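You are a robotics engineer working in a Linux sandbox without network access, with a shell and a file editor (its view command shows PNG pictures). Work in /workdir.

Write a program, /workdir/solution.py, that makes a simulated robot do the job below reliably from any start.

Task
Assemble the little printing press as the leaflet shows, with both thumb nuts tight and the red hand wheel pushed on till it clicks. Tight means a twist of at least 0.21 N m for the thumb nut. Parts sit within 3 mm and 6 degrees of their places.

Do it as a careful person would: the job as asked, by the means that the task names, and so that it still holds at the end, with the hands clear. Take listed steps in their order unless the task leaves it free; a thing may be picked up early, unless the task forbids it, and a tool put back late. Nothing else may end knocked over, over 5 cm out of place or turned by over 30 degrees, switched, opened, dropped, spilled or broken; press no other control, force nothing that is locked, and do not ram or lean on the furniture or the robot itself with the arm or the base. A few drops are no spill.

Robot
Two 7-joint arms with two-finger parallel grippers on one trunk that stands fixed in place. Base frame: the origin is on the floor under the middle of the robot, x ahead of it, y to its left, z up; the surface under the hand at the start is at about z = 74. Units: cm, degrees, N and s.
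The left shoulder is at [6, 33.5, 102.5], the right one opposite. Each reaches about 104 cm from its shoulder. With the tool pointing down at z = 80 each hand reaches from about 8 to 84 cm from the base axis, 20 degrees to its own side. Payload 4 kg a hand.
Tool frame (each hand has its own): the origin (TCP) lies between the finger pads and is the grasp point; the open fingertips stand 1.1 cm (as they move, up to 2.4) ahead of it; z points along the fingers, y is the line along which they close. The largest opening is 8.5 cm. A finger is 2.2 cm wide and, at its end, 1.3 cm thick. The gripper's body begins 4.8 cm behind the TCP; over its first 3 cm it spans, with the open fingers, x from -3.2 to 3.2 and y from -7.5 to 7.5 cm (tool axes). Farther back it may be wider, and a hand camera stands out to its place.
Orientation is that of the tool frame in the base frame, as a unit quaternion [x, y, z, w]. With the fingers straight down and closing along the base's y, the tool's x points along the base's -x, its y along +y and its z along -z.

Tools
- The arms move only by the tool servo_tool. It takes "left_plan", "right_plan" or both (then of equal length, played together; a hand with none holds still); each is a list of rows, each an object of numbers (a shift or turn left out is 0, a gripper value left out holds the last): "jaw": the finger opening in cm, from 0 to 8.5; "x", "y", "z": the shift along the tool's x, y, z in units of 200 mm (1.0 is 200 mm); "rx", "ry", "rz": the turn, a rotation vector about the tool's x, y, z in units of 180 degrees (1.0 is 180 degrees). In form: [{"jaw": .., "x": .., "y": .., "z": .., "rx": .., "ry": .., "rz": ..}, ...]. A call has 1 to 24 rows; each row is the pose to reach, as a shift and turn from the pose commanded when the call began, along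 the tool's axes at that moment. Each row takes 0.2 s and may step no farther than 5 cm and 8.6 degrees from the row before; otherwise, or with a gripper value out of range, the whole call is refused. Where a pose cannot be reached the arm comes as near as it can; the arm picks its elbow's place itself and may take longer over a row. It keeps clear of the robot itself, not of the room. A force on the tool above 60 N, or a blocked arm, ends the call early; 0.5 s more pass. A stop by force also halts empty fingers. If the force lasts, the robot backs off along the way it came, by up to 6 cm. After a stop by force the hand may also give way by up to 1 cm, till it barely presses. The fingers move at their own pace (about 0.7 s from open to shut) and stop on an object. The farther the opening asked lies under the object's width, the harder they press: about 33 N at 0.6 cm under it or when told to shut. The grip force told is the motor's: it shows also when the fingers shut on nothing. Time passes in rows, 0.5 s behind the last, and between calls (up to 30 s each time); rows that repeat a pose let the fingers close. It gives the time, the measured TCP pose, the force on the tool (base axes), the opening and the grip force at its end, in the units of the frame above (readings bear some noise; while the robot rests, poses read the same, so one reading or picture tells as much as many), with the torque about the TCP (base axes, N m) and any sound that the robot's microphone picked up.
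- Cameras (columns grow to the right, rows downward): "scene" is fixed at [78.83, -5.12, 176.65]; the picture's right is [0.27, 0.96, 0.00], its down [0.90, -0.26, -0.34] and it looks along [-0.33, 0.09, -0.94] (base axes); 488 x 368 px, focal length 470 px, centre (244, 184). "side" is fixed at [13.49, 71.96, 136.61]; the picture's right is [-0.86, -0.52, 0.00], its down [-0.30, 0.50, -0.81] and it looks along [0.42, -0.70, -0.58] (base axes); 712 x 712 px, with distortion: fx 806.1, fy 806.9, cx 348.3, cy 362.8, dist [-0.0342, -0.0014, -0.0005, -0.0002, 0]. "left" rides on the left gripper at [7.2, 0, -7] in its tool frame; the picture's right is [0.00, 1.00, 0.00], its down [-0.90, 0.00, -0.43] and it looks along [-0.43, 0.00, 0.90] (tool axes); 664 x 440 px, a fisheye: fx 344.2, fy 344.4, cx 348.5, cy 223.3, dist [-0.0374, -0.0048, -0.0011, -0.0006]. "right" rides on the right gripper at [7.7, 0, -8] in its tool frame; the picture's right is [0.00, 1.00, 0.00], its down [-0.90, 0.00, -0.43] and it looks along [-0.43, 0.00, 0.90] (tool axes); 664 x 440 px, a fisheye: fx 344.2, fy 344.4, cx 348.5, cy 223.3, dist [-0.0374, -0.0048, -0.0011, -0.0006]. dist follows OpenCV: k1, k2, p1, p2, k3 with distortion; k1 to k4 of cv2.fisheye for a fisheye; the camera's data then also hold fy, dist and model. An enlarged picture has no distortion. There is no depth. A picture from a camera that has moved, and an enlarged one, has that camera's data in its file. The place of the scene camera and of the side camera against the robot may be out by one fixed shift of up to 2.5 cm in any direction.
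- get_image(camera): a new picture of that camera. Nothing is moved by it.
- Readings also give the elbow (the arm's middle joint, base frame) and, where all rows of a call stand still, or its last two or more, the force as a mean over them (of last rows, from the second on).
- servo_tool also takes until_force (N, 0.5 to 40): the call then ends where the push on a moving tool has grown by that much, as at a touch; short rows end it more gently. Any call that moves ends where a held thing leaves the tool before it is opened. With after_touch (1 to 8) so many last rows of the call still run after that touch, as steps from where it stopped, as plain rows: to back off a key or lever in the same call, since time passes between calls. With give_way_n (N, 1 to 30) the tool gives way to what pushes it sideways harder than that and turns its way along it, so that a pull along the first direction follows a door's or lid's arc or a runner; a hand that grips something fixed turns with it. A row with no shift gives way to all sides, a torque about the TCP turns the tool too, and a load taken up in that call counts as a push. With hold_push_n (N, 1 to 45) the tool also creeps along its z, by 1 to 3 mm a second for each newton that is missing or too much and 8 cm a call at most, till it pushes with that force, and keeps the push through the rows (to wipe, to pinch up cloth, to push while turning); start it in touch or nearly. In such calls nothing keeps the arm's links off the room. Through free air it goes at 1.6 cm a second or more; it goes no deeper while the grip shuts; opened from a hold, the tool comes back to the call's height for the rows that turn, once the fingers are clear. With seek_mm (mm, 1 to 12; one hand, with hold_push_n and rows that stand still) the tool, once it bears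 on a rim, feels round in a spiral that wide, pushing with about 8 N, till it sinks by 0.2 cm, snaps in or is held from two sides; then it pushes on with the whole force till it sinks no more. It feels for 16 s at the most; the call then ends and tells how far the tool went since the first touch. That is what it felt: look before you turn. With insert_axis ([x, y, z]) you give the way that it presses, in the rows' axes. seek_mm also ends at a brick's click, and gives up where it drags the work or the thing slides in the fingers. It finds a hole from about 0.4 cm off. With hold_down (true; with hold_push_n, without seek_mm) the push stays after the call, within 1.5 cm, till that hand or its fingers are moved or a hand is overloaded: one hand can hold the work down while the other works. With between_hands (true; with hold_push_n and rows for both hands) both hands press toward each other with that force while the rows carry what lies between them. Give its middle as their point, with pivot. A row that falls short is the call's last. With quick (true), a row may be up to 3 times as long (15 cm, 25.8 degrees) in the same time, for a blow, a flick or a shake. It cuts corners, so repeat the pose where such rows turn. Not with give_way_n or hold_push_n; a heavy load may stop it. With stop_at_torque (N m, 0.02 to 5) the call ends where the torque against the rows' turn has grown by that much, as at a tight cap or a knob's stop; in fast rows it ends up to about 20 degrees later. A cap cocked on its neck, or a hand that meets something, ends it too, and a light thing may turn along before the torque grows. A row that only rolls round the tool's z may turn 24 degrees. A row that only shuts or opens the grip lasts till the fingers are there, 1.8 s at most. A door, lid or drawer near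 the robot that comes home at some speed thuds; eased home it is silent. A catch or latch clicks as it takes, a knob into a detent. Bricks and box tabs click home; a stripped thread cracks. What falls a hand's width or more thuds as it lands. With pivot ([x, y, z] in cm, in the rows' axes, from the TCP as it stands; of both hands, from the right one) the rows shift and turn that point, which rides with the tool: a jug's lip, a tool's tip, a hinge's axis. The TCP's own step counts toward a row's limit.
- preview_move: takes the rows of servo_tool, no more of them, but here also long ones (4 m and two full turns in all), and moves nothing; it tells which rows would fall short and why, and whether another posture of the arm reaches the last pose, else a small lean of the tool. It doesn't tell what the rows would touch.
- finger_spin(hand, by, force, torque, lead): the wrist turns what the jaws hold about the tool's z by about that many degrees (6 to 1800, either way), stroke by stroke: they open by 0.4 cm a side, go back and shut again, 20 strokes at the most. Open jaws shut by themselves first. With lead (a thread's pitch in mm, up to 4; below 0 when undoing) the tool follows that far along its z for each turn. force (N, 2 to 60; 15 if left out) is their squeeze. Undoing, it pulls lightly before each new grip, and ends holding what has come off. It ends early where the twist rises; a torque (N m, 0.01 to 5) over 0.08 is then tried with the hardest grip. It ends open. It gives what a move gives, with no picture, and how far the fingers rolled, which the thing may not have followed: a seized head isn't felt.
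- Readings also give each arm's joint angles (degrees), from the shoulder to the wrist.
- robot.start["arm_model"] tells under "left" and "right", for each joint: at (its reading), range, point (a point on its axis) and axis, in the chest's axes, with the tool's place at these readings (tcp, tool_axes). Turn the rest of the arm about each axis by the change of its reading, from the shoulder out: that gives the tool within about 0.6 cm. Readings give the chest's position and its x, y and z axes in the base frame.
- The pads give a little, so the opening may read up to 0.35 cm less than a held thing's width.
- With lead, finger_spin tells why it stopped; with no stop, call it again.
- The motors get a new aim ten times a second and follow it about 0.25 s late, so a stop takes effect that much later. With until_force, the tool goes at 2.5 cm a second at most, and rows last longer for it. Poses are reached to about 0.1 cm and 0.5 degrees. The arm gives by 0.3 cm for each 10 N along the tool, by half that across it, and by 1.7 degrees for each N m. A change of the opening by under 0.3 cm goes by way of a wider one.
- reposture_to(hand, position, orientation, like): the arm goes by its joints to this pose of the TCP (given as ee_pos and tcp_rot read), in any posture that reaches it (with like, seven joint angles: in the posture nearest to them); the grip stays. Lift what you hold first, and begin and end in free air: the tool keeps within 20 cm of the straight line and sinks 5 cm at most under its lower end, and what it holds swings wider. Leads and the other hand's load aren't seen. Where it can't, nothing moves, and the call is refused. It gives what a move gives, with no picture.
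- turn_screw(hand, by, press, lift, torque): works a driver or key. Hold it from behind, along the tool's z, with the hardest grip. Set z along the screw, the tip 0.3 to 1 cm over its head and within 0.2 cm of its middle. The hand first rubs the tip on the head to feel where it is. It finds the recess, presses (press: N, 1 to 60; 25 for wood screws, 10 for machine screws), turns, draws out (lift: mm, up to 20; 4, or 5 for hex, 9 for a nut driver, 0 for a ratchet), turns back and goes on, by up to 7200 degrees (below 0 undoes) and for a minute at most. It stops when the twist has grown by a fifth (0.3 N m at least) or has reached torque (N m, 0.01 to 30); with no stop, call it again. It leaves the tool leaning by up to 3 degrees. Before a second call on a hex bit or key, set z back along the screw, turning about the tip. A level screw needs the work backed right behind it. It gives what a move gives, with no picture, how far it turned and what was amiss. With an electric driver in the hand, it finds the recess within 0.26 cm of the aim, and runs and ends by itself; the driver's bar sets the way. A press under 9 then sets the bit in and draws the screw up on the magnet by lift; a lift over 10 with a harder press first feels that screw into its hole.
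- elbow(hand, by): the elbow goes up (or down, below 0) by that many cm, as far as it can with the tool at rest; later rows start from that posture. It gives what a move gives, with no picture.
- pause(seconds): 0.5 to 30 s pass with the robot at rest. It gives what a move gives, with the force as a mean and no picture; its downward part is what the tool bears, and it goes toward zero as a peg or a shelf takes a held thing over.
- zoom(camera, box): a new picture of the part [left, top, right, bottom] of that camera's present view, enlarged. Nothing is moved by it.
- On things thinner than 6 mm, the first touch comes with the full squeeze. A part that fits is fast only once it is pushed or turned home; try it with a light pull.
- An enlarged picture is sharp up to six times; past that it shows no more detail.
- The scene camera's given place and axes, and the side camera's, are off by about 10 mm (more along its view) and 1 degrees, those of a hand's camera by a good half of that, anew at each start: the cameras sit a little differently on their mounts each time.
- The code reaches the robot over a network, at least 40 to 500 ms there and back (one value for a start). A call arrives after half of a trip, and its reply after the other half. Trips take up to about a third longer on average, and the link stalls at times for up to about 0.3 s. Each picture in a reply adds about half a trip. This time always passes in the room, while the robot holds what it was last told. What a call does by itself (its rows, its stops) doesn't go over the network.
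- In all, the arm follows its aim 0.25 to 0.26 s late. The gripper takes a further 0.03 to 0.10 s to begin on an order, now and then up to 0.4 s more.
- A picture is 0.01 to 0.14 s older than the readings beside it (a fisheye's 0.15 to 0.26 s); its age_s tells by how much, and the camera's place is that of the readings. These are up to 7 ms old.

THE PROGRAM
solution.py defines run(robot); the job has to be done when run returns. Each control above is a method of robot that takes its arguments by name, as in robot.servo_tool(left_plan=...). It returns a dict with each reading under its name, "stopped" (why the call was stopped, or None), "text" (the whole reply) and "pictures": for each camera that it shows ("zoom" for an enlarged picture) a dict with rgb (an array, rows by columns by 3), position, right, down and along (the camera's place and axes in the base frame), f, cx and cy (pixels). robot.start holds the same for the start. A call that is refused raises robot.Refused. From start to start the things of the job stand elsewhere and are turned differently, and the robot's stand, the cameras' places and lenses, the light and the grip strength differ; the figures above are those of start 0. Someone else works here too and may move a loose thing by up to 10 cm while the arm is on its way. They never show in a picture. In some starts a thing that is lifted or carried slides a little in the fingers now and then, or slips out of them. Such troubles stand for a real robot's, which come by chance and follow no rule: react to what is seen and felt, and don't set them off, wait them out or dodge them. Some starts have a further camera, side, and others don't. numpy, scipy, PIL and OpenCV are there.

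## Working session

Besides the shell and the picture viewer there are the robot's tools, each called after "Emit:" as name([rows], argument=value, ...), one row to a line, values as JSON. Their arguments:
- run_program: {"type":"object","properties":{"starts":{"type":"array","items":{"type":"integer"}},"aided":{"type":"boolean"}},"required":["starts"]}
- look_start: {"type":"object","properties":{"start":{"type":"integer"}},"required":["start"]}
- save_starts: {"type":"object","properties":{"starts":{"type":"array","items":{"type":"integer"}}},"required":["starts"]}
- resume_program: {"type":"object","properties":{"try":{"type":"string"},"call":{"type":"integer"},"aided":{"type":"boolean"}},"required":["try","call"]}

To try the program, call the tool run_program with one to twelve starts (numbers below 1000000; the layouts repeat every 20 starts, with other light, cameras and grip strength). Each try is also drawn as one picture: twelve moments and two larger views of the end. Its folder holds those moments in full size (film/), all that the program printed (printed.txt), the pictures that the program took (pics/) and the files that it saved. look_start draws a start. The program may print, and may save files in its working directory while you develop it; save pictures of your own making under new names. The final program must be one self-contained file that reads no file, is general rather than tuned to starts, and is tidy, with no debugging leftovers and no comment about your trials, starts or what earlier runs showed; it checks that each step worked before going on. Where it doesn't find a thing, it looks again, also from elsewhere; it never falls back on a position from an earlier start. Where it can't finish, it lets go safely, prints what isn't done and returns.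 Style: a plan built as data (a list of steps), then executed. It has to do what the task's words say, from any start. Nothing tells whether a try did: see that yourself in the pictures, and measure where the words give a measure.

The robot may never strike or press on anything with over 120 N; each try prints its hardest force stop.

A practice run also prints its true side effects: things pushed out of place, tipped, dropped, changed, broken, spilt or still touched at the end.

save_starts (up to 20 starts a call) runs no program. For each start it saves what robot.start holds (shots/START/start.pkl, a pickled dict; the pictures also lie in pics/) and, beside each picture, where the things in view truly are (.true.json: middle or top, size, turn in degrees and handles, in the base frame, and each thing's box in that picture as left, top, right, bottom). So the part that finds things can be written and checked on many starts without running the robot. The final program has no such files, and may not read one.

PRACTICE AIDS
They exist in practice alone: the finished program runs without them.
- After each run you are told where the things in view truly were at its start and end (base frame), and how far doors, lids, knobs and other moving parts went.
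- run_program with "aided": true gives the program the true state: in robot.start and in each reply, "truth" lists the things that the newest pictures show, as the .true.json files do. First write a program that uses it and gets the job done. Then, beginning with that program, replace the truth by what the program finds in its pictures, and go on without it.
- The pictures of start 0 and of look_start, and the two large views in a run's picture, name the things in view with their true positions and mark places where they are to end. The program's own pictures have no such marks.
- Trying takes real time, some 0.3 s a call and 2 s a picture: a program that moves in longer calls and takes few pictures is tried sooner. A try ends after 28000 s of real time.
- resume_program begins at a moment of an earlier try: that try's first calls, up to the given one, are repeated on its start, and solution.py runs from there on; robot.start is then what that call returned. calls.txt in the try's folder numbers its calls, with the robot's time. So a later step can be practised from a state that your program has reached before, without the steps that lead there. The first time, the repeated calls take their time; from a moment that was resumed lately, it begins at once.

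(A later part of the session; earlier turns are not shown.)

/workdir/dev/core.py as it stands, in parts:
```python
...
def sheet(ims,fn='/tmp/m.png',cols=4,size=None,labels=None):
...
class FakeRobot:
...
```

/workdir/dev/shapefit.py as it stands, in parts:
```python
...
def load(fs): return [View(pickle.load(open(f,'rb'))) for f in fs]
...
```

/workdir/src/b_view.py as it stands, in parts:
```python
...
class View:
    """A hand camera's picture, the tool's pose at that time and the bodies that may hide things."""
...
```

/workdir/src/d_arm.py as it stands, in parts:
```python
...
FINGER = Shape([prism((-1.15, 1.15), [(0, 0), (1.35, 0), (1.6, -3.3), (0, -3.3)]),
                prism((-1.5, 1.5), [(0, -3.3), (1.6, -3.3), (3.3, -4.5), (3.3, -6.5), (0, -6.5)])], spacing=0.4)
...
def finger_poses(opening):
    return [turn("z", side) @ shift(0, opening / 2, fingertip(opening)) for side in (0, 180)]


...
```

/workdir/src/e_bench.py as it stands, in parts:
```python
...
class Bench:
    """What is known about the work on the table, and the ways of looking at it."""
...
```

Emit:
run_program(starts=[100,101,102,103,104,105,106,107,108,109,112,116], aided=true)

```text
start 100: the program ran to its end; ended at 210 s after 141 calls; force stops 0; side effects: none; picture: runs/010_start100/film.png
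truly, at the start (base frame, cm): steel roller middle [48.2, 17.0, 76.6], turned -90.0 degrees; rubber roller middle [47.0, -17.0, 76.8], turned -90.0 degrees; press bed middle [57.0, 37.6, 75.1], turned 83.0 degrees; fern printing block middle [40.9, 5.7, 75.3], turned 87.0 degrees; brass bearing middle [62.7, -2.6, 75.4], turned -170.0 degrees; brass bearing middle [66.6, -5.7, 75.4], turned 23.0 degrees; top plate middle [63.7, -26.9, 75.1], turned 0.0 degrees; thumb nut middle [71.4, 29.0, 74.9], turned -129.0 degrees; thumb nut middle [45.0, -39.8, 74.9], turned -16.0 degrees; red hand wheel middle [44.6, -24.9, 77.9], turned -90.0 degrees; hand press frame middle [50.2, 0.0, 80.8], turned -90.0 degrees; beige project board middle [54.2, 0.0, 75.4], turned -90.0 degrees; printing press leaflet middle [81.2, 0.0, 87.3], turned -90.0 degrees
truly, at the end (base frame, cm): steel roller middle [48.2, 17.0, 76.6], turned -90.0 degrees; rubber roller middle [47.0, -17.0, 76.8], turned -90.0 degrees; press bed middle [57.0, 37.6, 75.1], turned 83.0 degrees; fern printing block middle [40.9, 5.7, 75.3], turned 87.0 degrees; brass bearing middle [62.7, -2.6, 75.4], turned -170.0 degrees; brass bearing middle [66.6, -5.7, 75.4], turned 23.0 degrees; top plate middle [63.7, -26.9, 75.1], turned 0.0 degrees; thumb nut middle [71.4, 29.0, 74.9], turned -129.0 degrees; thumb nut middle [45.0, -39.8, 74.9], turned -16.0 degrees; red hand wheel middle [44.6, -24.9, 77.9], turned -90.0 degrees; hand press frame middle [50.2, 0.0, 80.8], turned -90.0 degrees; beige project board middle [54.2, 0.0, 75.4], turned -90.0 degrees
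spot [50.81009843 -0.19855906 74.6       ]
left [5.0172e+01 3.2000e-02 7.4568e+01] [0.02 0.1  0.07] [-0.01 -0.02  0.88] [np.float64(0.71), np.float64(0.85), np.float64(0.77), np.float64(0.79)]
[197.39163 169.71689 129.07486] 36.5
steel roller [48.2 17.  76.6] 54.0 [  8.6  37.3 -27.   84.   14.7  67.  142.1]
press bed [57.  37.6 75.1] 71.6 [  19.    50.6   63.5   73.9  -40.9   84.6 -139. ]
fern printing block [40.9  5.7 75.3] 88.4 [ 20.6  39.7 -31.1  87.6  17.6  61.8 124.7]
thumb nut [71.4 29.  74.9] 104.0 [  6.4  59.5 -10.3  42.   18.6  81.6  74.5]
right [5.0178e+01 2.0000e-02 7.4555e+01] [-0.01  0.12  0.28] [0.35 0.12 0.7 ] [np.float64(0.66), np.float64(0.83), np.float64(0.76), np.float64(0.8)]
[205.91951 176.60126 137.15712] 130.9
rubber roller [ 47.  -17.   76.8] 171.1 [-28.   43.4 -73.2 101.7  42.3  69.8  92.5]
brass bearing [62.7 -2.6 75.4] 179.6 [ 11.8  63.4 -50.3  46.4  43.5  84.1  59.4]
brass bearing [66.6 -5.7 75.4] 186.6 [-16.6  63.1 -61.9  68.1  36.9  70.6  69.7]
top plate [ 63.7 -26.9  75.1] 193.3 [-25.5  68.8 -60.1  39.7  36.9  91.2  97.4]
thumb nut [ 45.  -39.8  74.9] 200.9 [-59.3  40.5 -66.9 112.9  42.4  57.6  77.3]
red hand wheel [ 44.6 -24.9  77.9] 209.7 [-37.8  33.2 -68.3 111.4  33.9  59.7  59.8]
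calls 141 real 213 cpu 25

start 101: the program ran to its end; ended at 160 s after 130 calls; force stops 0; side effects: none; picture: runs/010_start101/film.png
truly, at the start (base frame, cm): steel roller middle [38.2, 7.0, 76.6], turned -90.0 degrees; rubber roller middle [37.0, -27.0, 76.8], turned -90.0 degrees; press bed middle [40.7, 30.2, 75.1], turned 98.0 degrees; fern printing block middle [53.1, 8.5, 75.3], turned -7.0 degrees; brass bearing middle [40.7, 12.7, 75.4], turned -61.0 degrees; brass bearing middle [51.4, -12.2, 75.4], turned -42.0 degrees; top plate middle [46.0, -34.6, 75.1], turned 84.0 degrees; thumb nut middle [56.0, 0.6, 75.4], turned -32.0 degrees; thumb nut middle [51.0, -20.5, 75.4], turned -10.0 degrees; red hand wheel middle [34.6, -34.9, 77.9], turned -90.0 degrees; hand press frame middle [40.2, -10.0, 80.8], turned -90.0 degrees; beige project board middle [44.2, -10.0, 75.4], turned -90.0 degrees; printing press leaflet middle [71.6, -7.9, 87.3], turned -91.0 degrees
truly, at the end (base frame, cm): steel roller middle [38.2, 7.0, 76.6], turned -90.0 degrees; rubber roller middle [37.0, -27.0, 76.8], turned -90.0 degrees; press bed middle [40.7, 30.2, 75.1], turned 98.0 degrees; fern printing block middle [53.1, 8.5, 75.3], turned -7.0 degrees; brass bearing middle [40.7, 12.7, 75.4], turned -61.0 degrees; brass bearing middle [51.4, -12.2, 75.4], turned -42.0 degrees; top plate middle [46.0, -34.6, 75.1], turned 84.0 degrees; thumb nut middle [56.0, 0.6, 75.4], turned -32.0 degrees; thumb nut middle [51.0, -20.5, 75.4], turned -10.0 degrees; red hand wheel middle [34.6, -34.9, 77.9], turned -90.0 degrees; hand press frame middle [40.2, -10.0, 80.8], turned -90.0 degrees; beige project board middle [44.2, -10.0, 75.4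], turned -90.0 degrees; printing press leaflet middle [71.6, -7.9, 87.3], turned -91.0 degrees
spot [ 40.20323782 -10.65569335  74.6       ]
left [40.14  -9.987 74.663] [0.04 0.27 0.26] [0.48 0.   0.71] [np.float64(0.66), np.float64(0.77), np.float64(0.75), np.float64(0.77)]
[169.61456 148.96805 116.76045] 35.8
steel roller [38.2  7.  76.6] 52.4 [ 18.9  35.6 -35.   90.1  17.5  63.9 122.8]
press bed [40.7 30.2 75.1] 60.5 [-31.4  23.5 -36.6 107.5  15.8  59.1 168. ]
fern printing block [53.1  8.5 75.3] 70.8 [ 14.2  48.2 -21.5  67.   11.9  68.4 101.2]
brass bearing [40.7 12.7 75.4] 78.3 [  1.7  25.9 -25.7 112.6   9.   45.8 103.5]
thumb nut [56.   0.6 75.4] 86.0 [29.8 47.  -6.4 65.4  6.  68.3 53.8]
right [40.141 -9.99  74.575] [-0.02  0.18  0.12] [-0.39  0.18 -1.31] [np.float64(0.71), np.float64(0.75), np.float64(0.79), np.float64(0.79)]
[159.73776  142.12302  112.180885] 114.4
rubber roller [ 37.  -27.   76.8] 130.9 [-30.5  48.  -82.1 111.5  46.8  71.6 110.5]
brass bearing [ 51.4 -12.2  75.4] 138.5 [  5.1  71.6 -66.3  51.8  47.2  94.8 128.5]
top plate [ 46.  -34.6  75.1] 145.8 [-50.   56.7 -78.9  98.4  54.4  79.8 139.8]
thumb nut [ 51.  -20.5  75.4] 152.7 [-13.9  60.8 -70.4  83.1  53.5  78.6 120.6]
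red hand wheel [ 34.6 -34.9  77.9] 160.0 [-59.6  45.4 -91.9 123.3  50.5  68.  123.2]
calls 130 real 181 cpu 15

start 102: the program ran to its end; ended at 169 s after 127 calls; force stops 0; side effects: none; picture: runs/010_start102/film.png
truly, at the start (base frame, cm): steel roller middle [38.2, 17.0, 76.6], turned -90.0 degrees; rubber roller middle [37.0, -17.0, 76.8], turned -90.0 degrees; press bed middle [58.0, 33.1, 75.1], turned -52.0 degrees; fern printing block middle [50.4, 6.7, 75.3], turned -57.0 degrees; brass bearing middle [58.8, 0.6, 75.4], turned -62.0 degrees; brass bearing middle [30.2, -26.0, 75.4], turned 31.0 degrees; top plate middle [53.8, -28.9, 75.1], turned 102.0 degrees; thumb nut middle [36.5, 34.4, 75.4], turned 16.0 degrees; thumb nut middle [43.6, -36.3, 75.4], turned -158.0 degrees; red hand wheel middle [34.6, -24.9, 77.9], turned -90.0 degrees; hand press frame middle [40.2, 0.0, 80.8], turned -90.0 degrees; printing press leaflet middle [71.5, -1.2, 87.3], turned -90.0 degrees; beige project board middle [44.2, 0.0, 75.4], turned -90.0 degrees
truly, at the end (base frame, cm): steel roller middle [38.2, 17.0, 76.6], turned -90.0 degrees; rubber roller middle [37.0, -17.0, 76.8], turned -90.0 degrees; press bed middle [58.0, 33.1, 75.1], turned -52.0 degrees; fern printing block middle [50.4, 6.7, 75.3], turned -57.0 degrees; brass bearing middle [58.8, 0.6, 75.4], turned -62.0 degrees; brass bearing middle [30.2, -26.0, 75.4], turned 31.0 degrees; top plate middle [53.8, -28.9, 75.1], turned 102.0 degrees; thumb nut middle [36.5, 34.4, 75.4], turned 16.0 degrees; thumb nut middle [43.6, -36.3, 75.4], turned -158.0 degrees; red hand wheel middle [34.6, -24.9, 77.9], turned -90.0 degrees; hand press frame middle [40.2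, 0.0, 80.8], turned -90.0 degrees; beige project board middle [44.2, 0.0, 75.4], turned -90.0 degrees; printing press leaflet middle [71.5, -1.2, 87.3], turned -90.0 degrees
spot [40.0530055   0.61922333 74.6       ]
left [ 4.0185e+01 -2.4000e-02  7.4565e+01] [-0.05  0.11 -0.1 ] [ 0.5   0.94 -0.54] [np.float64(0.68), np.float64(0.77), np.float64(0.77), np.float64(0.79)]
[183.83984 163.09752 133.27048] 36.7
steel roller [38.2 17.  76.6] 52.3 [ -0.9  33.5 -47.1 103.   23.9  58.9 124.6]
press bed [58.  33.1 75.1] 70.8 [  16.3   47.    38.    67.9  -23.6   76.1 -115.9]
fern printing block [50.4  6.7 75.3] 78.9 [  48.7   64.9   35.1   39.8  -26.1   97.8 -161.9]
brass bearing [58.8  0.6 75.4] 88.3 [ 59.1  64.3  28.9  44.5  -8.6  74.6 -88. ]
thumb nut [36.5 34.4 75.4] 99.2 [ 23.5   9.6  30.7 139.8  -4.   28.  -34.8]
right [ 4.0175e+01 -4.0000e-02  7.4586e+01] [-0.14  0.09  0.13] [ 0.26 -0.45 -0.39] [np.float64(0.7), np.float64(0.73), np.float64(0.73), np.float64(0.74)]
[225.02606 170.27875 130.02055] 123.6
rubber roller [ 37.  -17.   76.8] 139.4 [-13.4  46.  -75.4 103.1  42.6  71.8 105.7]
brass bearing [ 30.2 -26.   75.4] 146.2 [-49.5  44.8 -83.2 128.   49.1  62.  116.8]
top plate [ 53.8 -28.9  75.1] 153.8 [-16.5  70.4 -64.   39.8  52.1 105.8 160.7]
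thumb nut [ 43.6 -36.3  75.4] 161.4 [-52.1  54.8 -75.3 101.9  53.6  75.1 141.6]
red hand wheel [ 34.6 -24.9  77.9] 169.1 [-27.8  43.2 -78.8 112.2  42.2  68.1 111.7]
calls 127 real 181 cpu 16

start 103: the program ran to its end; ended at 212 s after 130 calls; force stops 0; side effects: none; picture: runs/010_start103/film.png
truly, at the start (base frame, cm): steel roller middle [43.2, 22.0, 76.6], turned -90.0 degrees; rubber roller middle [42.0, -12.0, 76.8], turned -90.0 degrees; press bed middle [60.2, 29.0, 75.1], turned -90.0 degrees; fern printing block middle [53.0, 31.9, 75.3], turned 150.0 degrees; brass bearing middle [57.4, 8.2, 75.4], turned -163.0 degrees; brass bearing middle [56.1, 3.2, 75.4], turned -117.0 degrees; top plate middle [49.2, -26.2, 75.1], turned 145.0 degrees; thumb nut middle [56.2, 42.3, 75.4], turned -171.0 degrees; thumb nut middle [52.9, -15.0, 75.4], turned -8.0 degrees; red hand wheel middle [39.6, -20.0, 77.9], turned -90.0 degrees; hand press frame middle [45.2, 5.0, 80.8], turned -90.0 degrees; beige project board middle [49.2, 5.0, 75.4], turned -90.0 degrees
truly, at the end (base frame, cm): steel roller middle [43.2, 22.0, 76.6], turned -90.0 degrees; rubber roller middle [42.0, -12.0, 76.8], turned -90.0 degrees; press bed middle [60.2, 29.0, 75.1], turned -90.0 degrees; fern printing block middle [53.0, 31.9, 75.3], turned 150.0 degrees; brass bearing middle [57.4, 8.2, 75.4], turned -163.0 degrees; brass bearing middle [56.1, 3.2, 75.4], turned -117.0 degrees; top plate middle [49.2, -26.2, 75.1], turned 145.0 degrees; thumb nut middle [56.2, 42.3, 75.4], turned -171.0 degrees; thumb nut middle [52.9, -15.0, 75.4], turned -8.0 degrees; red hand wheel middle [39.6, -20.0, 77.9], turned -90.0 degrees; hand press frame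 middle [45.2, 5.0, 80.8], turned -90.0 degrees; beige project board middle [49.2, 5.0, 75.4], turned -90.0 degrees
spot [46.31769776  4.99943883 74.6       ]
left [45.18   4.993 74.623] [0.   0.07 0.05] [-0.27 -0.42 -1.88] [np.float64(0.66), np.float64(0.7), np.float64(0.68), np.float64(0.68)]
[184.43904  152.33478  108.015686] 40.2
steel roller [43.2 22.  76.6] 79.0 [-12.5  26.9 -37.6 108.1  21.   51.8 100. ]
press bed [60.2 29.  75.1] 89.2 [-23.2  62.4 -35.3  41.6  18.6  94.8 136.2]
fern printing block [53.  31.9 75.3] 97.8 [-30.2  40.2 -35.8  93.9  22.5  57.7 122.9]
brass bearing [57.4  8.2 75.4] 109.7 [  8.5  49.1 -29.8  71.6  25.1  65.1  95.5]
thumb nut [56.2 42.3 75.4] 120.4 [-27.8  68.8 -32.3  33.5  20.5  96.9 145.9]
right [45.19   5.01  74.635] [-0.05  0.02  0.27] [-0.22 -0.23 -0.79] [np.float64(0.66), np.float64(0.69), np.float64(0.61), np.float64(0.71)]
[179.15459 148.27374 105.87304] 154.0
rubber roller [ 42.  -12.   76.8] 173.1 [  2.5  42.2 -52.6  90.   30.9  67.9 118.9]
brass bearing [56.1  3.2 75.4] 182.9 [ 21.5  63.6 -37.1  42.4  28.3  81.1  90.1]
top plate [ 49.2 -26.2  75.1] 193.1 [-32.7  35.9 -48.4 103.3  26.5  57.2 109. ]
thumb nut [ 52.9 -15.   75.4] 202.0 [ -2.1  51.  -41.2  73.6  28.5  67.9  95.9]
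red hand wheel [ 39.6 -20.   77.9] 211.0 [-29.4  26.  -54.  116.1  21.1  51.9  99.4]
calls 130 real 193 cpu 16

start 104: the program ran to its end; ended at 225 s after 133 calls; force stops 0; side effects: none; picture: runs/010_start104/film.png
truly, at the start (base frame, cm): steel roller middle [38.2, 17.0, 76.6], turned -90.0 degrees; rubber roller middle [37.0, -17.0, 76.8], turned -90.0 degrees; press bed middle [48.5, 35.0, 75.1], turned -104.0 degrees; fern printing block middle [56.0, 13.0, 75.3], turned -179.0 degrees; brass bearing middle [30.5, 4.9, 75.4], turned -147.0 degrees; brass bearing middle [38.1, -34.6, 75.4], turned -171.0 degrees; top plate middle [48.5, -37.8, 75.1], turned -171.0 degrees; thumb nut middle [64.1, 28.9, 74.8], turned -108.0 degrees; thumb nut middle [48.1, -17.7, 75.4], turned 101.0 degrees; red hand wheel middle [34.6, -24.9, 77.9], turned -90.0 degrees; hand press frame middle [40.2, 0.0, 80.8], turned -90.0 degrees; beige project board middle [44.2, 0.0, 75.4], turned -90.0 degrees; printing press leaflet middle [71.7, -0.1, 87.3], turned -89.0 degrees
truly, at the end (base frame, cm): steel roller middle [38.2, 17.0, 76.6], turned -90.0 degrees; rubber roller middle [37.0, -17.0, 76.8], turned -90.0 degrees; press bed middle [48.5, 35.0, 75.1], turned -104.0 degrees; fern printing block middle [56.0, 13.0, 75.3], turned -179.0 degrees; brass bearing middle [30.5, 4.9, 75.4], turned -147.0 degrees; brass bearing middle [38.1, -34.6, 75.4], turned -171.0 degrees; top plate middle [48.5, -37.8, 75.1], turned -171.0 degrees; thumb nut middle [64.1, 28.9, 74.8], turned -108.0 degrees; thumb nut middle [48.1, -17.7, 75.4], turned 101.0 degrees; red hand wheel middle [34.6, -24.9, 77.9], turned -90.0 degrees; hand press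 frame middle [40.2, 0.0, 80.8], turned -90.0 degrees; beige project board middle [44.2, 0.0, 75.4], turned -90.0 degrees; printing press leaflet middle [71.7, -0.1, 87.3], turned -89.0 degrees
spot [40.41880936  0.39414546 74.6       ]
left [4.0216e+01 4.2000e-02 7.4618e+01] [ 0.07 -0.04 -0.15] [-0.43  0.03  0.03] [np.float64(0.68), np.float64(0.81), np.float64(0.75), np.float64(0.8)]
[171.3716   156.36923  127.470695] 41.3
steel roller [38.2 17.  76.6] 61.8 [  7.1  28.7 -32.3 102.6  14.3  57.6 135. ]
press bed [48.5 35.  75.1] 84.4 [  26.    39.8   52.    88.1  -27.7   69.4 -105.1]
fern printing block [56.  13.  75.3] 95.8 [  54.6   59.9   42.2   53.9  -20.1   83.6 -113.9]
brass bearing [30.5  4.9 75.4] 111.6 [  85.5   49.4   43.5   81.7  -21.2   74.6 -131.6]
thumb nut [64.1 28.9 74.8] 130.9 [ 13.5  44.1  15.8  74.3 -11.9  63.5   3.1]
right [40.219  0.077 74.689] [ 0.09 -0.06  0.13] [-0.33 -0.41  0.61] [np.float64(0.75), np.float64(0.84), np.float64(0.72), np.float64(0.77)]
[210.75784 184.48929 147.78494] 160.5
rubber roller [ 37.  -17.   76.8] 181.3 [-13.1  44.1 -74.8 102.6  40.6  71.6 106.3]
brass bearing [ 38.1 -34.6  75.4] 192.4 [-57.3  49.9 -79.  114.   50.6  70.3 136. ]
top plate [ 48.5 -37.8  75.1] 204.1 [-22.8  65.1 -66.5  59.5  48.   99.3 149.5]
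thumb nut [ 48.1 -17.7  75.4] 213.8 [-10.5  55.7 -68.1  86.   48.5  76.8 117.6]
red hand wheel [ 34.6 -24.9  77.9] 224.2 [-41.8  37.7 -87.5 119.7  42.3  65.3 114.2]
calls 133 real 200 cpu 17

start 105: the program ran to its end; ended at 192 s after 128 calls; force stops 0; side effects: none; picture: runs/010_start105/film.png
truly, at the start (base frame, cm): steel roller middle [48.2, 17.0, 76.6], turned -90.0 degrees; rubber roller middle [47.0, -17.0, 76.8], turned -90.0 degrees; press bed middle [67.0, 34.9, 75.1], turned 73.0 degrees; fern printing block middle [40.2, 7.0, 75.3], turned -110.0 degrees; brass bearing middle [41.6, 32.1, 75.4], turned -125.0 degrees; brass bearing middle [48.8, -24.0, 75.4], turned -34.0 degrees; top plate middle [62.1, -6.5, 75.1], turned 9.0 degrees; thumb nut middle [68.0, 18.5, 75.4], turned 121.0 degrees; thumb nut middle [62.6, -31.2, 75.4], turned 124.0 degrees; red hand wheel middle [44.6, -25.0, 77.9], turned -90.0 degrees; hand press frame middle [50.2, 0.0, 80.8], turned -90.0 degrees; beige project board middle [54.2, 0.0, 75.4], turned -90.0 degrees
truly, at the end (base frame, cm): steel roller middle [48.2, 17.0, 76.6], turned -90.0 degrees; rubber roller middle [47.0, -17.0, 76.8], turned -90.0 degrees; press bed middle [67.0, 34.9, 75.1], turned 73.0 degrees; fern printing block middle [40.2, 7.0, 75.3], turned -110.0 degrees; brass bearing middle [41.6, 32.1, 75.4], turned -125.0 degrees; brass bearing middle [48.8, -24.0, 75.4], turned -34.0 degrees; top plate middle [62.1, -6.5, 75.1], turned 9.0 degrees; thumb nut middle [68.0, 18.5, 75.4], turned 121.0 degrees; thumb nut middle [62.6, -31.2, 75.4], turned 124.0 degrees; red hand wheel middle [44.6, -25.0, 77.9], turned -90.0 degrees; hand press frame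 middle [50.2, 0.0, 80.8], turned -90.0 degrees; beige project board middle [54.2, 0.0, 75.4], turned -90.0 degrees; printing press leaflet middle [81.2, 0.0, 87.3], turned -90.0 degrees
truly, parts that move: door lever turns from 0 (shut) to 40 (open) degrees: -0 at the start, -0 to -0 on the way, -0 at the end
spot [5.09677865e+01 2.32934448e-02 7.46000000e+01]
left [ 5.0162e+01 -3.2000e-02  7.4639e+01] [-0.02  0.15 -0.08] [ 0.34  0.45 -0.27] [np.float64(0.73), np.float64(0.76), np.float64(0.72), np.float64(0.75)]
[189.13925 158.79645 115.24068] 37.2
steel roller [48.2 17.  76.6] 57.0 [  2.7  40.7 -37.7  84.8  22.3  67.  136.1]
press bed [67.  34.9 75.1] 75.6 [   4.8   60.7   30.4   34.   -22.2   91.8 -123.3]
fern printing block [40.2  7.  75.3] 84.9 [  63.1   47.2   31.6   78.5  -20.5   78.  -164.4]
brass bearing [41.6 32.1 75.4] 93.3 [  27.7   23.9   34.2  117.5  -19.7   43.7 -116.3]
thumb nut [68.  18.5 75.4] 102.7 [  32.1   73.1   31.8   21.5  -23.1  104.1 -154.7]
right [ 5.017e+01 -2.700e-02  7.460e+01] [-0.07  0.1  -0.04] [-0.29 -0.62 -0.36] [np.float64(0.68), np.float64(0.77), np.float64(0.75), np.float64(0.76)]
[178.6427  144.32625 104.29982] 131.0
rubber roller [ 47.  -17.   76.8] 159.0 [ -1.8  42.6 -48.2  84.8  28.9  70.6 129.9]
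brass bearing [ 48.8 -24.   75.4] 167.4 [ -7.5  62.  -43.1  55.   30.9  90.3 153.3]
top plate [62.1 -6.5 75.1] 175.9 [ 15.3  64.7 -33.8  31.4  25.9  89.4 103.1]
thumb nut [ 62.6 -31.2  75.4] 184.1 [-27.1  60.9 -39.9  54.9  22.   85.6 131.8]
red hand wheel [ 44.6 -25.   77.9] 191.5 [-16.2  36.5 -41.9  92.8  21.6  62.2 104.1]
calls 128 real 186 cpu 17

start 106: the program ran to its end; ended at 77 s after 38 calls; force stops 0; side effects: none; picture: runs/010_start106/film.png
truly, at the start (base frame, cm): steel roller middle [38.2, 17.0, 76.6], turned -90.0 degrees; rubber roller middle [37.0, -17.0, 76.8], turned -90.0 degrees; press bed middle [55.6, 34.9, 75.1], turned 17.0 degrees; fern printing block middle [29.3, 27.8, 75.3], turned 160.0 degrees; brass bearing middle [49.3, 6.7, 75.4], turned -142.0 degrees; brass bearing middle [33.4, -32.8, 75.4], turned -154.0 degrees; top plate middle [55.7, -10.2, 75.1], turned 169.0 degrees; thumb nut middle [34.0, 34.0, 75.4], turned -29.0 degrees; thumb nut middle [46.8, -34.4, 75.4], turned -156.0 degrees; red hand wheel middle [34.6, -24.9, 77.9], turned -90.0 degrees; hand press frame middle [40.2, 0.0, 80.8], turned -90.0 degrees; printing press leaflet middle [71.8, -1.6, 87.3], turned -91.0 degrees; beige project board middle [44.2, 0.0, 75.4], turned -90.0 degrees
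truly, at the end (base frame, cm): steel roller middle [38.2, 17.0, 76.6], turned -90.0 degrees; rubber roller middle [37.0, -17.0, 76.8], turned -90.0 degrees; press bed middle [55.6, 34.9, 75.1], turned 17.0 degrees; fern printing block middle [29.3, 27.8, 75.3], turned 160.0 degrees; brass bearing middle [49.3, 6.7, 75.4], turned -142.0 degrees; brass bearing middle [33.4, -32.8, 75.4], turned -154.0 degrees; top plate middle [55.7, -10.2, 75.1], turned 169.0 degrees; thumb nut middle [34.0, 34.0, 75.4], turned -29.0 degrees; thumb nut middle [46.8, -34.4, 75.4], turned -156.0 degrees; red hand wheel middle [34.6, -24.9, 77.9], turned -90.0 degrees; red t-shirt middle [41.2, -75.0, 74.2]
spot [39.98963651  0.52244603 74.6       ]
left [ 4.0236e+01 -1.0000e-03  7.4575e+01] [-0.03 -0.03 -0.06] [ 0.29  0.21 -1.12] [np.float64(0.72), np.float64(0.74), np.float64(0.76), np.float64(0.76)]
[182.59984 149.2748  106.66365] 42.6
steel roller [38.2 17.  76.6] 64.8 [ -2.7  35.9 -49.8 101.7  26.7  60.2 123.2]
press bed [55.6 34.9 75.1] 76.4 [-22.1  60.9 -41.6  47.7  33.7  98.7 172.2]
fern printing block [29.3 27.8 75.3] the left arm cannot look there
brass bearing [49.3  6.7 75.4] the left arm cannot look there
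thumb nut [34.  34.  75.4] the left arm cannot look there
Traceback (most recent call last):
  File "solution.py", line 772, in run
    try: _run(LOG)
         ~~~~^^^^^
  File "solution.py", line 728, in run
    B.calibrate(arm); print(arm.board, arm.readings['t'])
    ~~~~~~~~~~~^^^^^
  File "solution.py", line 673, in calibrate
    if not self.visit(arm, (arm.aimed(centre, sight, distance, yaw, pitch + 7) for distance in (29, 34))):
           ~~~~~~~~~~^^^^^^^^^^^^^^^^^^^^^^^^^^^^^^^^^^^^^^^^^^^^^^^^^^^^^^^^^^^^^^^^^^^^^^^^^^^^^^^^^^^^
  File "solution.py", line 638, in visit
    self.use(arm)
    ~~~~~~~~^^^^^
  File "solution.py", line 633, in use
    self.park(next(other for other in self.arms if other is not arm))
    ~~~~~~~~~^^^^^^^^^^^^^^^^^^^^^^^^^^^^^^^^^^^^^^^^^^^^^^^^^^^^^^^^
  File "solution.py", line 628, in park
    raise Setback(f"the {arm.name} arm finds no way aside")
<run_path>.Setback: the left arm finds no way aside

calls 38 real 553 cpu 434

start 107: the program ran to its end; ended at 23 s after 8 calls; force stops 0; side effects: none; picture: runs/010_start107/film.png
truly, at the start (base frame, cm): steel roller middle [33.2, 12.0, 76.6], turned -90.0 degrees; rubber roller middle [32.0, -22.0, 76.8], turned -90.0 degrees; press bed middle [49.1, 29.2, 75.1], turned 85.0 degrees; fern printing block middle [25.9, 20.4, 75.3], turned -54.0 degrees; brass bearing middle [28.0, 33.1, 75.4], turned 52.0 degrees; brass bearing middle [28.8, -35.7, 75.4], turned -13.0 degrees; top plate middle [48.0, -18.4, 75.1], turned -100.0 degrees; thumb nut middle [52.8, -2.4, 75.4], turned 137.0 degrees; thumb nut middle [41.9, -35.6, 75.4], turned -63.0 degrees; red hand wheel middle [29.6, -30.0, 77.9], turned -90.0 degrees; hand press frame middle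 [35.2, -5.0, 80.8], turned -90.0 degrees; beige project board middle [39.2, -5.0, 75.4], turned -90.0 degrees; printing press leaflet middle [66.2, -5.0, 87.3], turned -90.0 degrees
truly, at the end (base frame, cm): steel roller middle [33.2, 12.0, 76.6], turned -90.0 degrees; rubber roller middle [32.0, -22.0, 76.8], turned -90.0 degrees; press bed middle [49.1, 29.2, 75.1], turned 85.0 degrees; fern printing block middle [25.9, 20.4, 75.3], turned -54.0 degrees; brass bearing middle [28.0, 33.1, 75.4], turned 52.0 degrees; brass bearing middle [28.8, -35.7, 75.4], turned -13.0 degrees; top plate middle [48.0, -18.4, 75.1], turned -100.0 degrees; thumb nut middle [52.8, -2.4, 75.4], turned 137.0 degrees; thumb nut middle [41.9, -35.6, 75.4], turned -63.0 degrees; red hand wheel middle [29.6, -30.0, 77.9], turned -90.0 degrees; hand press frame middle [35.2, -5.0, 80.8], turned -90.0 degrees; beige project board middle [39.2, -5.0, 75.4], turned -90.0 degrees; printing press leaflet middle [66.2, -5.0, 87.3], turned -90.0 degrees
spot [35.68244202 -5.29642098 74.6       ]
Traceback (most recent call last):
  File "solution.py", line 772, in run
    try: _run(LOG)
         ~~~~^^^^^
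  File "solution.py", line 728, in run
    B.calibrate(arm); print(arm.board, arm.readings['t'])
    ~~~~~~~~~~~^^^^^
  File "solution.py", line 695, in calibrate
    raise Setback(f"the {arm.name} camera could not be calibrated")
<run_path>.Setback: the left camera could not be calibrated

calls 8 real 31 cpu 8

start 108: the program ran to its end; ended at 193 s after 133 calls; force stops 0; side effects: none; picture: runs/010_start108/film.png
truly, at the start (base frame, cm): steel roller middle [38.2, 22.0, 76.6], turned -90.0 degrees; rubber roller middle [37.0, -12.0, 76.8], turned -90.0 degrees; press bed middle [53.6, 34.4, 75.1], turned -61.0 degrees; fern printing block middle [30.7, 12.7, 75.3], turned 8.0 degrees; brass bearing middle [41.6, 41.9, 75.4], turned -153.0 degrees; brass bearing middle [27.4, -25.0, 75.0], turned -97.0 degrees; top plate middle [53.6, 4.3, 75.1], turned -133.0 degrees; thumb nut middle [27.3, 33.5, 75.1], turned 5.0 degrees; thumb nut middle [29.4, 3.5, 75.4], turned 46.0 degrees; red hand wheel middle [34.6, -20.0, 77.9], turned -90.0 degrees; hand press frame middle [40.2, 5.0, 80.8], turned -90.0 degrees; beige project board middle [44.2, 5.0, 75.4], turned -90.0 degrees; printing press leaflet middle [71.7, 5.3, 87.3], turned -91.0 degrees
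truly, at the end (base frame, cm): steel roller middle [38.2, 22.0, 76.6], turned -90.0 degrees; rubber roller middle [37.0, -12.0, 76.8], turned -90.0 degrees; press bed middle [53.6, 34.4, 75.1], turned -61.0 degrees; fern printing block middle [30.7, 12.7, 75.3], turned 8.0 degrees; brass bearing middle [41.6, 41.9, 75.4], turned -153.0 degrees; brass bearing middle [27.4, -25.0, 75.0], turned -97.0 degrees; top plate middle [53.6, 4.3, 75.1], turned -133.0 degrees; thumb nut middle [27.3, 33.5, 75.1], turned 5.0 degrees; thumb nut middle [29.4, 3.5, 75.4], turned 46.0 degrees; red hand wheel middle [34.6, -20.0, 77.9], turned -90.0 degrees; hand press frame middle [40.2, 5.0, 80.8], turned -90.0 degrees; beige project board middle [44.2, 5.0, 75.4], turned -90.0 degrees; printing press leaflet middle [71.7, 5.3, 87.3], turned -91.0 degrees; red t-shirt middle [41.2, -70.0, 74.2]
spot [40.45660623  4.37796072 74.6       ]
left [40.189  5.007 74.52 ] [-0.01  0.04  0.15] [-0.25  0.33  1.32] [np.float64(0.67), np.float64(0.82), np.float64(0.76), np.float64(0.81)]
[178.33243 155.88284 120.66276] 31.4
steel roller [38.2 22.  76.6] 67.0 [-10.9  60.1 -72.7  77.3  44.2  94.1 136. ]
press bed [53.6 34.4 75.1] 75.3 [-31.4  62.5 -71.4  60.8  55.  101.5 170.2]
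fern printing block [30.7 12.7 75.3] 85.0 [-10.7  41.5 -80.5 119.8  47.5  62.1 101.2]
brass bearing [41.6 41.9 75.4] 95.6 [-36.1  64.3 -70.9  75.5  54.7  96.4 163. ]
thumb nut [27.3 33.5 75.1] 103.1 [-61.1  41.5 -99.7 138.3  48.2  61.1 124.8]
right [40.188  5.014 74.664] [-0.01  0.06 -0.09] [ 0.03 -0.11 -1.56] [np.float64(0.76), np.float64(0.73), np.float64(0.75), np.float64(0.78)]
[182.43771 156.48523 125.83856] 136.0
rubber roller [ 37.  -12.   76.8] 156.9 [ 23.6  28.7 -19.1  99.4   7.3  57.1 135.1]
brass bearing [ 27.4 -25.   75. ] 164.3 [ -7.9  15.8 -18.6 135.5   7.5  34.3 163.2]
top plate [53.6  4.3 75.1] 173.7 [31.5 56.9 -7.6 45.3  1.3 78.9 98.8]
thumb nut [29.4  3.5 75.4] 184.7 [ 41.4  25.2 -12.4 115.1   0.9  39.6  81.7]
red hand wheel [ 34.6 -20.   77.9] 193.2 [ -9.4  30.5  -9.9 102.4  -8.3  60.4 140.3]
calls 133 real 195 cpu 16

start 109: the program ran to its end; ended at 199 s after 132 calls; force stops 0; side effects: none; picture: runs/010_start109/film.png
truly, at the start (base frame, cm): steel roller middle [43.2, 22.0, 76.6], turned -90.0 degrees; rubber roller middle [42.0, -12.0, 76.8], turned -90.0 degrees; press bed middle [60.2, 29.0, 75.1], turned -90.0 degrees; fern printing block middle [37.2, 33.1, 75.3], turned 83.0 degrees; brass bearing middle [66.2, 31.9, 75.0], turned -62.0 degrees; brass bearing middle [56.5, -3.8, 75.4], turned 119.0 degrees; top plate middle [59.8, -21.1, 75.1], turned 150.0 degrees; thumb nut middle [51.1, 41.5, 75.4], turned -128.0 degrees; thumb nut middle [40.7, -32.8, 75.4], turned -104.0 degrees; red hand wheel middle [39.6, -19.9, 77.9], turned -90.0 degrees; hand press frame middle [45.2, 5.0, 80.8], turned -90.0 degrees; beige project board middle [49.2, 5.0, 75.4], turned -90.0 degrees; printing press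 leaflet middle [76.2, 5.0, 87.3], turned -90.0 degrees
truly, at the end (base frame, cm): steel roller middle [43.2, 22.0, 76.6], turned -90.0 degrees; rubber roller middle [42.0, -12.0, 76.8], turned -90.0 degrees; press bed middle [60.2, 29.0, 75.1], turned -90.0 degrees; fern printing block middle [37.2, 33.1, 75.3], turned 83.0 degrees; brass bearing middle [66.2, 31.9, 75.0], turned -62.0 degrees; brass bearing middle [56.5, -3.8, 75.4], turned 119.0 degrees; top plate middle [59.8, -21.1, 75.1], turned 150.0 degrees; thumb nut middle [51.1, 41.5, 75.4], turned -128.0 degrees; thumb nut middle [40.7, -32.8, 75.4], turned -104.0 degrees; red hand wheel middle [39.6, -19.9, 77.9], turned -90.0 degrees; hand press frame middle [45.2, 5.0, 80.8], turned -90.0 degrees; beige project board middle [49.2, 5.0, 75.4], turned -90.0 degrees; printing press leaflet middle [76.2, 5.0, 87.3], turned -90.0 degrees
spot [45.33762514  4.96196985 74.6       ]
left [45.191  5.037 74.582] [ 0.05  0.05 -0.08] [-0.37 -0.24  1.02] [np.float64(0.7), np.float64(0.85), np.float64(0.76), np.float64(0.8)]
[158.35246 141.52957 113.7849 ] 38.2
steel roller [43.2 22.  76.6] 67.3 [  32.3   47.9   27.9   66.3  -18.8   87.7 -170.3]
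press bed [60.2 29.  75.1] 76.6 [   7.6   58.    29.2   39.8  -18.8   97.3 -153.6]
fern printing block [37.2 33.1 75.3] 86.4 [  20.7   18.7   33.   119.8  -12.5   46.7 -144.6]
brass bearing [66.2 31.9 75. ] 106.9 [ -9.7  52.7 -23.   57.9  19.   72.7  94.8]
thumb nut [51.1 41.5 75.4] 115.0 [-47.2  48.2 -31.4  76.6   9.4  71.3 124.2]
right [45.203  5.036 74.631] [ 0.05 -0.06  0.01] [-0.25  0.19 -0.25] [np.float64(0.72), np.float64(0.74), np.float64(0.75), np.float64(0.76)]
[166.27777 148.35739 118.68857] 148.0
rubber roller [ 42.  -12.   76.8] 166.8 [ -0.7  45.8 -61.8  90.2  37.2  71.8 112.6]
brass bearing [56.5 -3.8 75.4] 175.0 [ 1.000e-01  6.900e+01 -5.350e+01  4.840e+01  3.910e+01  9.330e+01
  1.428e+02]
top plate [ 59.8 -21.1  75.1] 182.8 [-10.3  67.4 -53.2  40.9  41.4 101.9 158.3]
thumb nut [ 40.7 -32.8  75.4] 191.0 [-47.8  43.4 -65.6 109.7  43.2  63.  142.7]
red hand wheel [ 39.6 -19.9  77.9] 199.0 [-12.8  40.4 -63.1 101.7  35.4  66.1 118.2]
calls 132 real 205 cpu 15

start 112: the program ran to its end; ended at 185 s after 135 calls; force stops 0; side effects: none; picture: runs/010_start112/film.png
truly, at the start (base frame, cm): steel roller middle [43.2, 22.0, 76.6], turned -90.0 degrees; rubber roller middle [42.0, -12.0, 76.8], turned -90.0 degrees; press bed middle [54.8, 31.4, 75.1], turned -89.0 degrees; fern printing block middle [33.7, 20.6, 75.3], turned 26.0 degrees; brass bearing middle [63.9, 24.0, 75.4], turned 135.0 degrees; brass bearing middle [50.9, -9.6, 75.4], turned -110.0 degrees; top plate middle [57.6, -24.1, 75.1], turned 155.0 degrees; thumb nut middle [58.0, 14.7, 75.4], turned 49.0 degrees; thumb nut middle [43.1, -34.8, 75.2], turned 150.0 degrees; red hand wheel middle [39.6, -19.9, 77.9], turned -90.0 degrees; hand press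 frame middle [45.2, 5.0, 80.8], turned -90.0 degrees; beige project board middle [49.2, 5.0, 75.4], turned -90.0 degrees; printing press leaflet middle [76.4, -0.1, 87.3], turned -90.0 degrees
truly, at the end (base frame, cm): steel roller middle [43.2, 22.0, 76.6], turned -90.0 degrees; rubber roller middle [42.0, -12.0, 76.8], turned -90.0 degrees; press bed middle [54.8, 31.4, 75.1], turned -89.0 degrees; fern printing block middle [33.7, 20.6, 75.3], turned 26.0 degrees; brass bearing middle [63.9, 24.0, 75.4], turned 135.0 degrees; brass bearing middle [50.9, -9.6, 75.4], turned -110.0 degrees; top plate middle [57.6, -24.1, 75.1], turned 155.0 degrees; thumb nut middle [58.0, 14.7, 75.4], turned 49.0 degrees; thumb nut middle [43.1, -34.8, 75.2], turned 150.0 degrees; red hand wheel middle [39.6, -19.9, 77.9], turned -90.0 degrees; hand press frame middle [45.2, 5.0, 80.8], turned -90.0 degrees; beige project board middle [49.2, 5.0, 75.4], turned -90.0 degrees; printing press leaflet middle [76.4, -0.1, 87.3], turned -90.0 degrees
spot [45.10842708  4.59935484 74.6       ]
left [45.167  5.015 74.556] [0.01 0.08 0.02] [0.18 0.27 0.72] [np.float64(0.68), np.float64(0.83), np.float64(0.74), np.float64(0.79)]
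[138.21918 123.14899 107.37015] 35.5
steel roller [43.2 22.  76.6] 52.1 [ -6.7  33.1 -42.5  98.1  21.5  62.4 137.1]
press bed [54.8 31.4 75.1] 69.5 [  12.9   57.3   51.4   55.   -33.7   98.7 -152.6]
fern printing block [33.7 20.6 75.3] 88.0 [ -4.4  16.8 -35.  124.7  15.1  42.1 139.3]
brass bearing [63.9 24.  75.4] 99.2 [-15.2  67.5 -22.5  34.4   9.5  93.4 138.3]
thumb nut [58.  14.7 75.4] 111.2 [  9.7  42.4 -18.5  76.8  14.4  62.9 105.1]
right [45.18   5.004 74.613] [-0.03  0.07  0.3 ] [0.2  0.03 0.11] [np.float64(0.68), np.float64(0.77), np.float64(0.69), np.float64(0.75)]
[172.78023 166.29024 149.99045] 141.7
rubber roller [ 42.  -12.   76.8] 157.9 [  0.9  42.9 -56.6  90.1  33.2  70.  116. ]
brass bearing [50.9 -9.6 75.4] 164.7 [ 12.   70.  -49.4  36.1  34.6  98.6 140.5]
top plate [ 57.6 -24.1  75.1] 172.4 [-22.4  52.  -53.8  74.4  38.9  77.9 148.4]
thumb nut [ 43.1 -34.8  75.2] 178.6 [-44.6  37.3 -61.3 112.6  40.7  54.4 142.5]
red hand wheel [ 39.6 -19.9  77.9] 185.3 [-12.1  37.9 -59.3 101.2  31.9  64.9 121.7]
calls 135 real 193 cpu 14

start 116: the program ran to its end; ended at 227 s after 128 calls; force stops 0; side effects: none; picture: runs/010_start116/film.png
truly, at the start (base frame, cm): steel roller middle [43.2, 32.0, 76.6], turned -90.0 degrees; rubber roller middle [42.0, -2.0, 76.8], turned -90.0 degrees; press bed middle [59.3, 10.8, 75.1], turned 80.0 degrees; fern printing block middle [53.7, 51.5, 75.3], turned -104.0 degrees; brass bearing middle [55.0, 23.2, 75.4], turned 94.0 degrees; brass bearing middle [43.2, -21.4, 75.4], turned -115.0 degrees; top plate middle [54.4, -12.9, 75.1], turned -70.0 degrees; thumb nut middle [32.2, 30.7, 75.1], turned -102.0 degrees; thumb nut middle [33.3, -14.1, 75.4], turned -61.0 degrees; red hand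 wheel middle [39.6, -10.0, 77.9], turned -90.0 degrees; hand press frame middle [45.2, 15.0, 80.8], turned -90.0 degrees; beige project board middle [49.2, 15.0, 75.4], turned -90.0 degrees; printing press leaflet middle [76.2, 15.0, 87.3], turned -90.0 degrees
truly, at the end (base frame, cm): steel roller middle [43.2, 32.0, 76.6], turned -90.0 degrees; rubber roller middle [42.0, -2.0, 76.8], turned -90.0 degrees; press bed middle [59.3, 10.8, 75.1], turned 80.0 degrees; fern printing block middle [53.7, 51.5, 75.3], turned -104.0 degrees; brass bearing middle [55.0, 23.2, 75.4], turned 94.0 degrees; brass bearing middle [43.2, -21.4, 75.4], turned -115.0 degrees; top plate middle [54.4, -12.9, 75.1], turned -70.0 degrees; thumb nut middle [32.2, 30.7, 75.1], turned -102.0 degrees; thumb nut middle [33.3, -14.1, 75.4], turned -61.0 degrees; red hand wheel middle [39.6, -10.0, 77.9], turned -90.0 degrees; hand press frame middle [45.2, 15.0, 80.8], turned -90.0 degrees; beige project board middle [49.2, 15.0, 75.4], turned -90.0 degrees; printing press leaflet middle [76.2, 15.0, 87.3], turned -90.0 degrees
spot [45.65294224 15.01507559 74.6       ]
left [45.198 14.973 74.562] [-0.08  0.02 -0.18] [ 0.17  0.05 -0.2 ] [np.float64(0.68), np.float64(0.8), np.float64(0.77), np.float64(0.79)]
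[178.81488 159.12677 128.77509] 35.7
steel roller [43.2 32.  76.6] 67.0 [  24.3   44.8   27.    74.9  -14.8   81.5 -162.2]
fern printing block [53.7 51.5 75.3] 77.5 [  -8.    42.9   25.8   78.1  -17.3   64.4 -129.2]
brass bearing [55.  23.2 75.4] 88.4 [  30.5   46.2   25.3   75.3  -18.5   71.1 -168.4]
thumb nut [32.2 30.7 75.1] 101.8 [  33.2   12.7   29.6  131.7  -10.7   37.7 -160.6]
right [45.203 14.979 74.606] [-0.07  0.05  0.16] [ 0.74 -0.28  0.2 ] [np.float64(0.76), np.float64(0.77), np.float64(0.81), np.float64(0.81)]
[183.57576 162.73492 133.47131] 133.0
rubber roller [42.  -2.  76.8] 166.6 [ 21.3  41.8 -36.4  78.6  20.8  70.1 121.4]
press bed [59.3 10.8 75.1] 180.3 [ 37.3  63.5 -17.   23.7  15.8  94.1  46.1]
brass bearing [ 43.2 -21.4  75.4] 191.9 [-42.2  31.  -37.2 117.3   1.1  39.7  98. ]
top plate [ 54.4 -12.9  75.1] 202.8 [  8.9  36.7 -22.6  85.2  15.8  61.1  54.8]
thumb nut [ 33.3 -14.1  75.4] 213.8 [  3.6  13.  -33.1 133.4   5.9  32.7  49.3]
red hand wheel [ 39.6 -10.   77.9] 225.7 [  4.6  27.5 -30.3 101.8  12.   51.9  51.1]
calls 128 real 203 cpu 16
```

```bash
cd /workdir; cat >> dev/core.py <<'E'
def load_data(folder):
    d=pickle.load(open(folder+'/data.pkl','rb')); B=Bench(FakeRobot(d['start'])); B.frame=d['frame']; A={a.name:a for a in B.arms}
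    for n,a in A.items(): a.mount=d['mount'][n]; a.board=d['board'][n]
    def un(p): return View(p['pic'],A[p['hand']],p['tool'],[(FINGER,p['tool']@T) for T in finger_poses(8.5)])
    d['survey']=[un(p) for p in d['survey']]
    for c in d['close']: c['views']=[un(p) for p in c['views']]; c['whole']=un(c['whole'])
    return B,d
def bgr(v): return np.ascontiguousarray(v.picture['rgb'][:,:,::-1])
E
cat > /tmp/t.py <<'E'
exec(open('/workdir/dev/core.py').read())
st,log=pickle.load(open('runs/010_start107/log.pkl','rb'))
print(st['left_joint angles'],st['right_joint angles'])
for n,k,r in log: print(n,r.get('left_joint angles'),r.get('left_ee_pos'))
ims=[]
for s in (100,102,108,112):
    B,d=load_data(f'runs/010_start{s}'); ims+=[bgr(v) for v in d['survey']]
sheet(ims,size=480)
E
python /tmp/t.py
```

```text
[140.4, -47.9, 83.7, 90.9, 47.7, 94.1, 124.6] [-15.1, 16.3, -48.5, 88.7, 12.3, 80.4, 145.7]
servo_tool [140.4, -47.9, 83.7, 90.8, 47.7, 94.1, 124.6] [47.92, 25.73, 102.94]
servo_tool [140.4, -47.9, 83.7, 90.9, 47.7, 94.1, 124.6] [47.93, 25.74, 102.94]
servo_tool [147.3, -76.5, 66.3, 126.6, 70.0, 66.9, 170.3] [35.56, 6.72, 93.14]
pause [147.3, -76.4, 66.3, 126.7, 70.0, 66.9, 170.2] [35.59, 6.75, 93.15]
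zoom None None
servo_tool [156.2, -40.2, 77.1, 133.7, 69.5, 48.5, 120.6] [29.97, 3.33, 94.43]
pause [156.1, -40.5, 77.0, 133.7, 69.4, 48.6, 120.9] [29.98, 3.33, 94.43]
zoom None None
```

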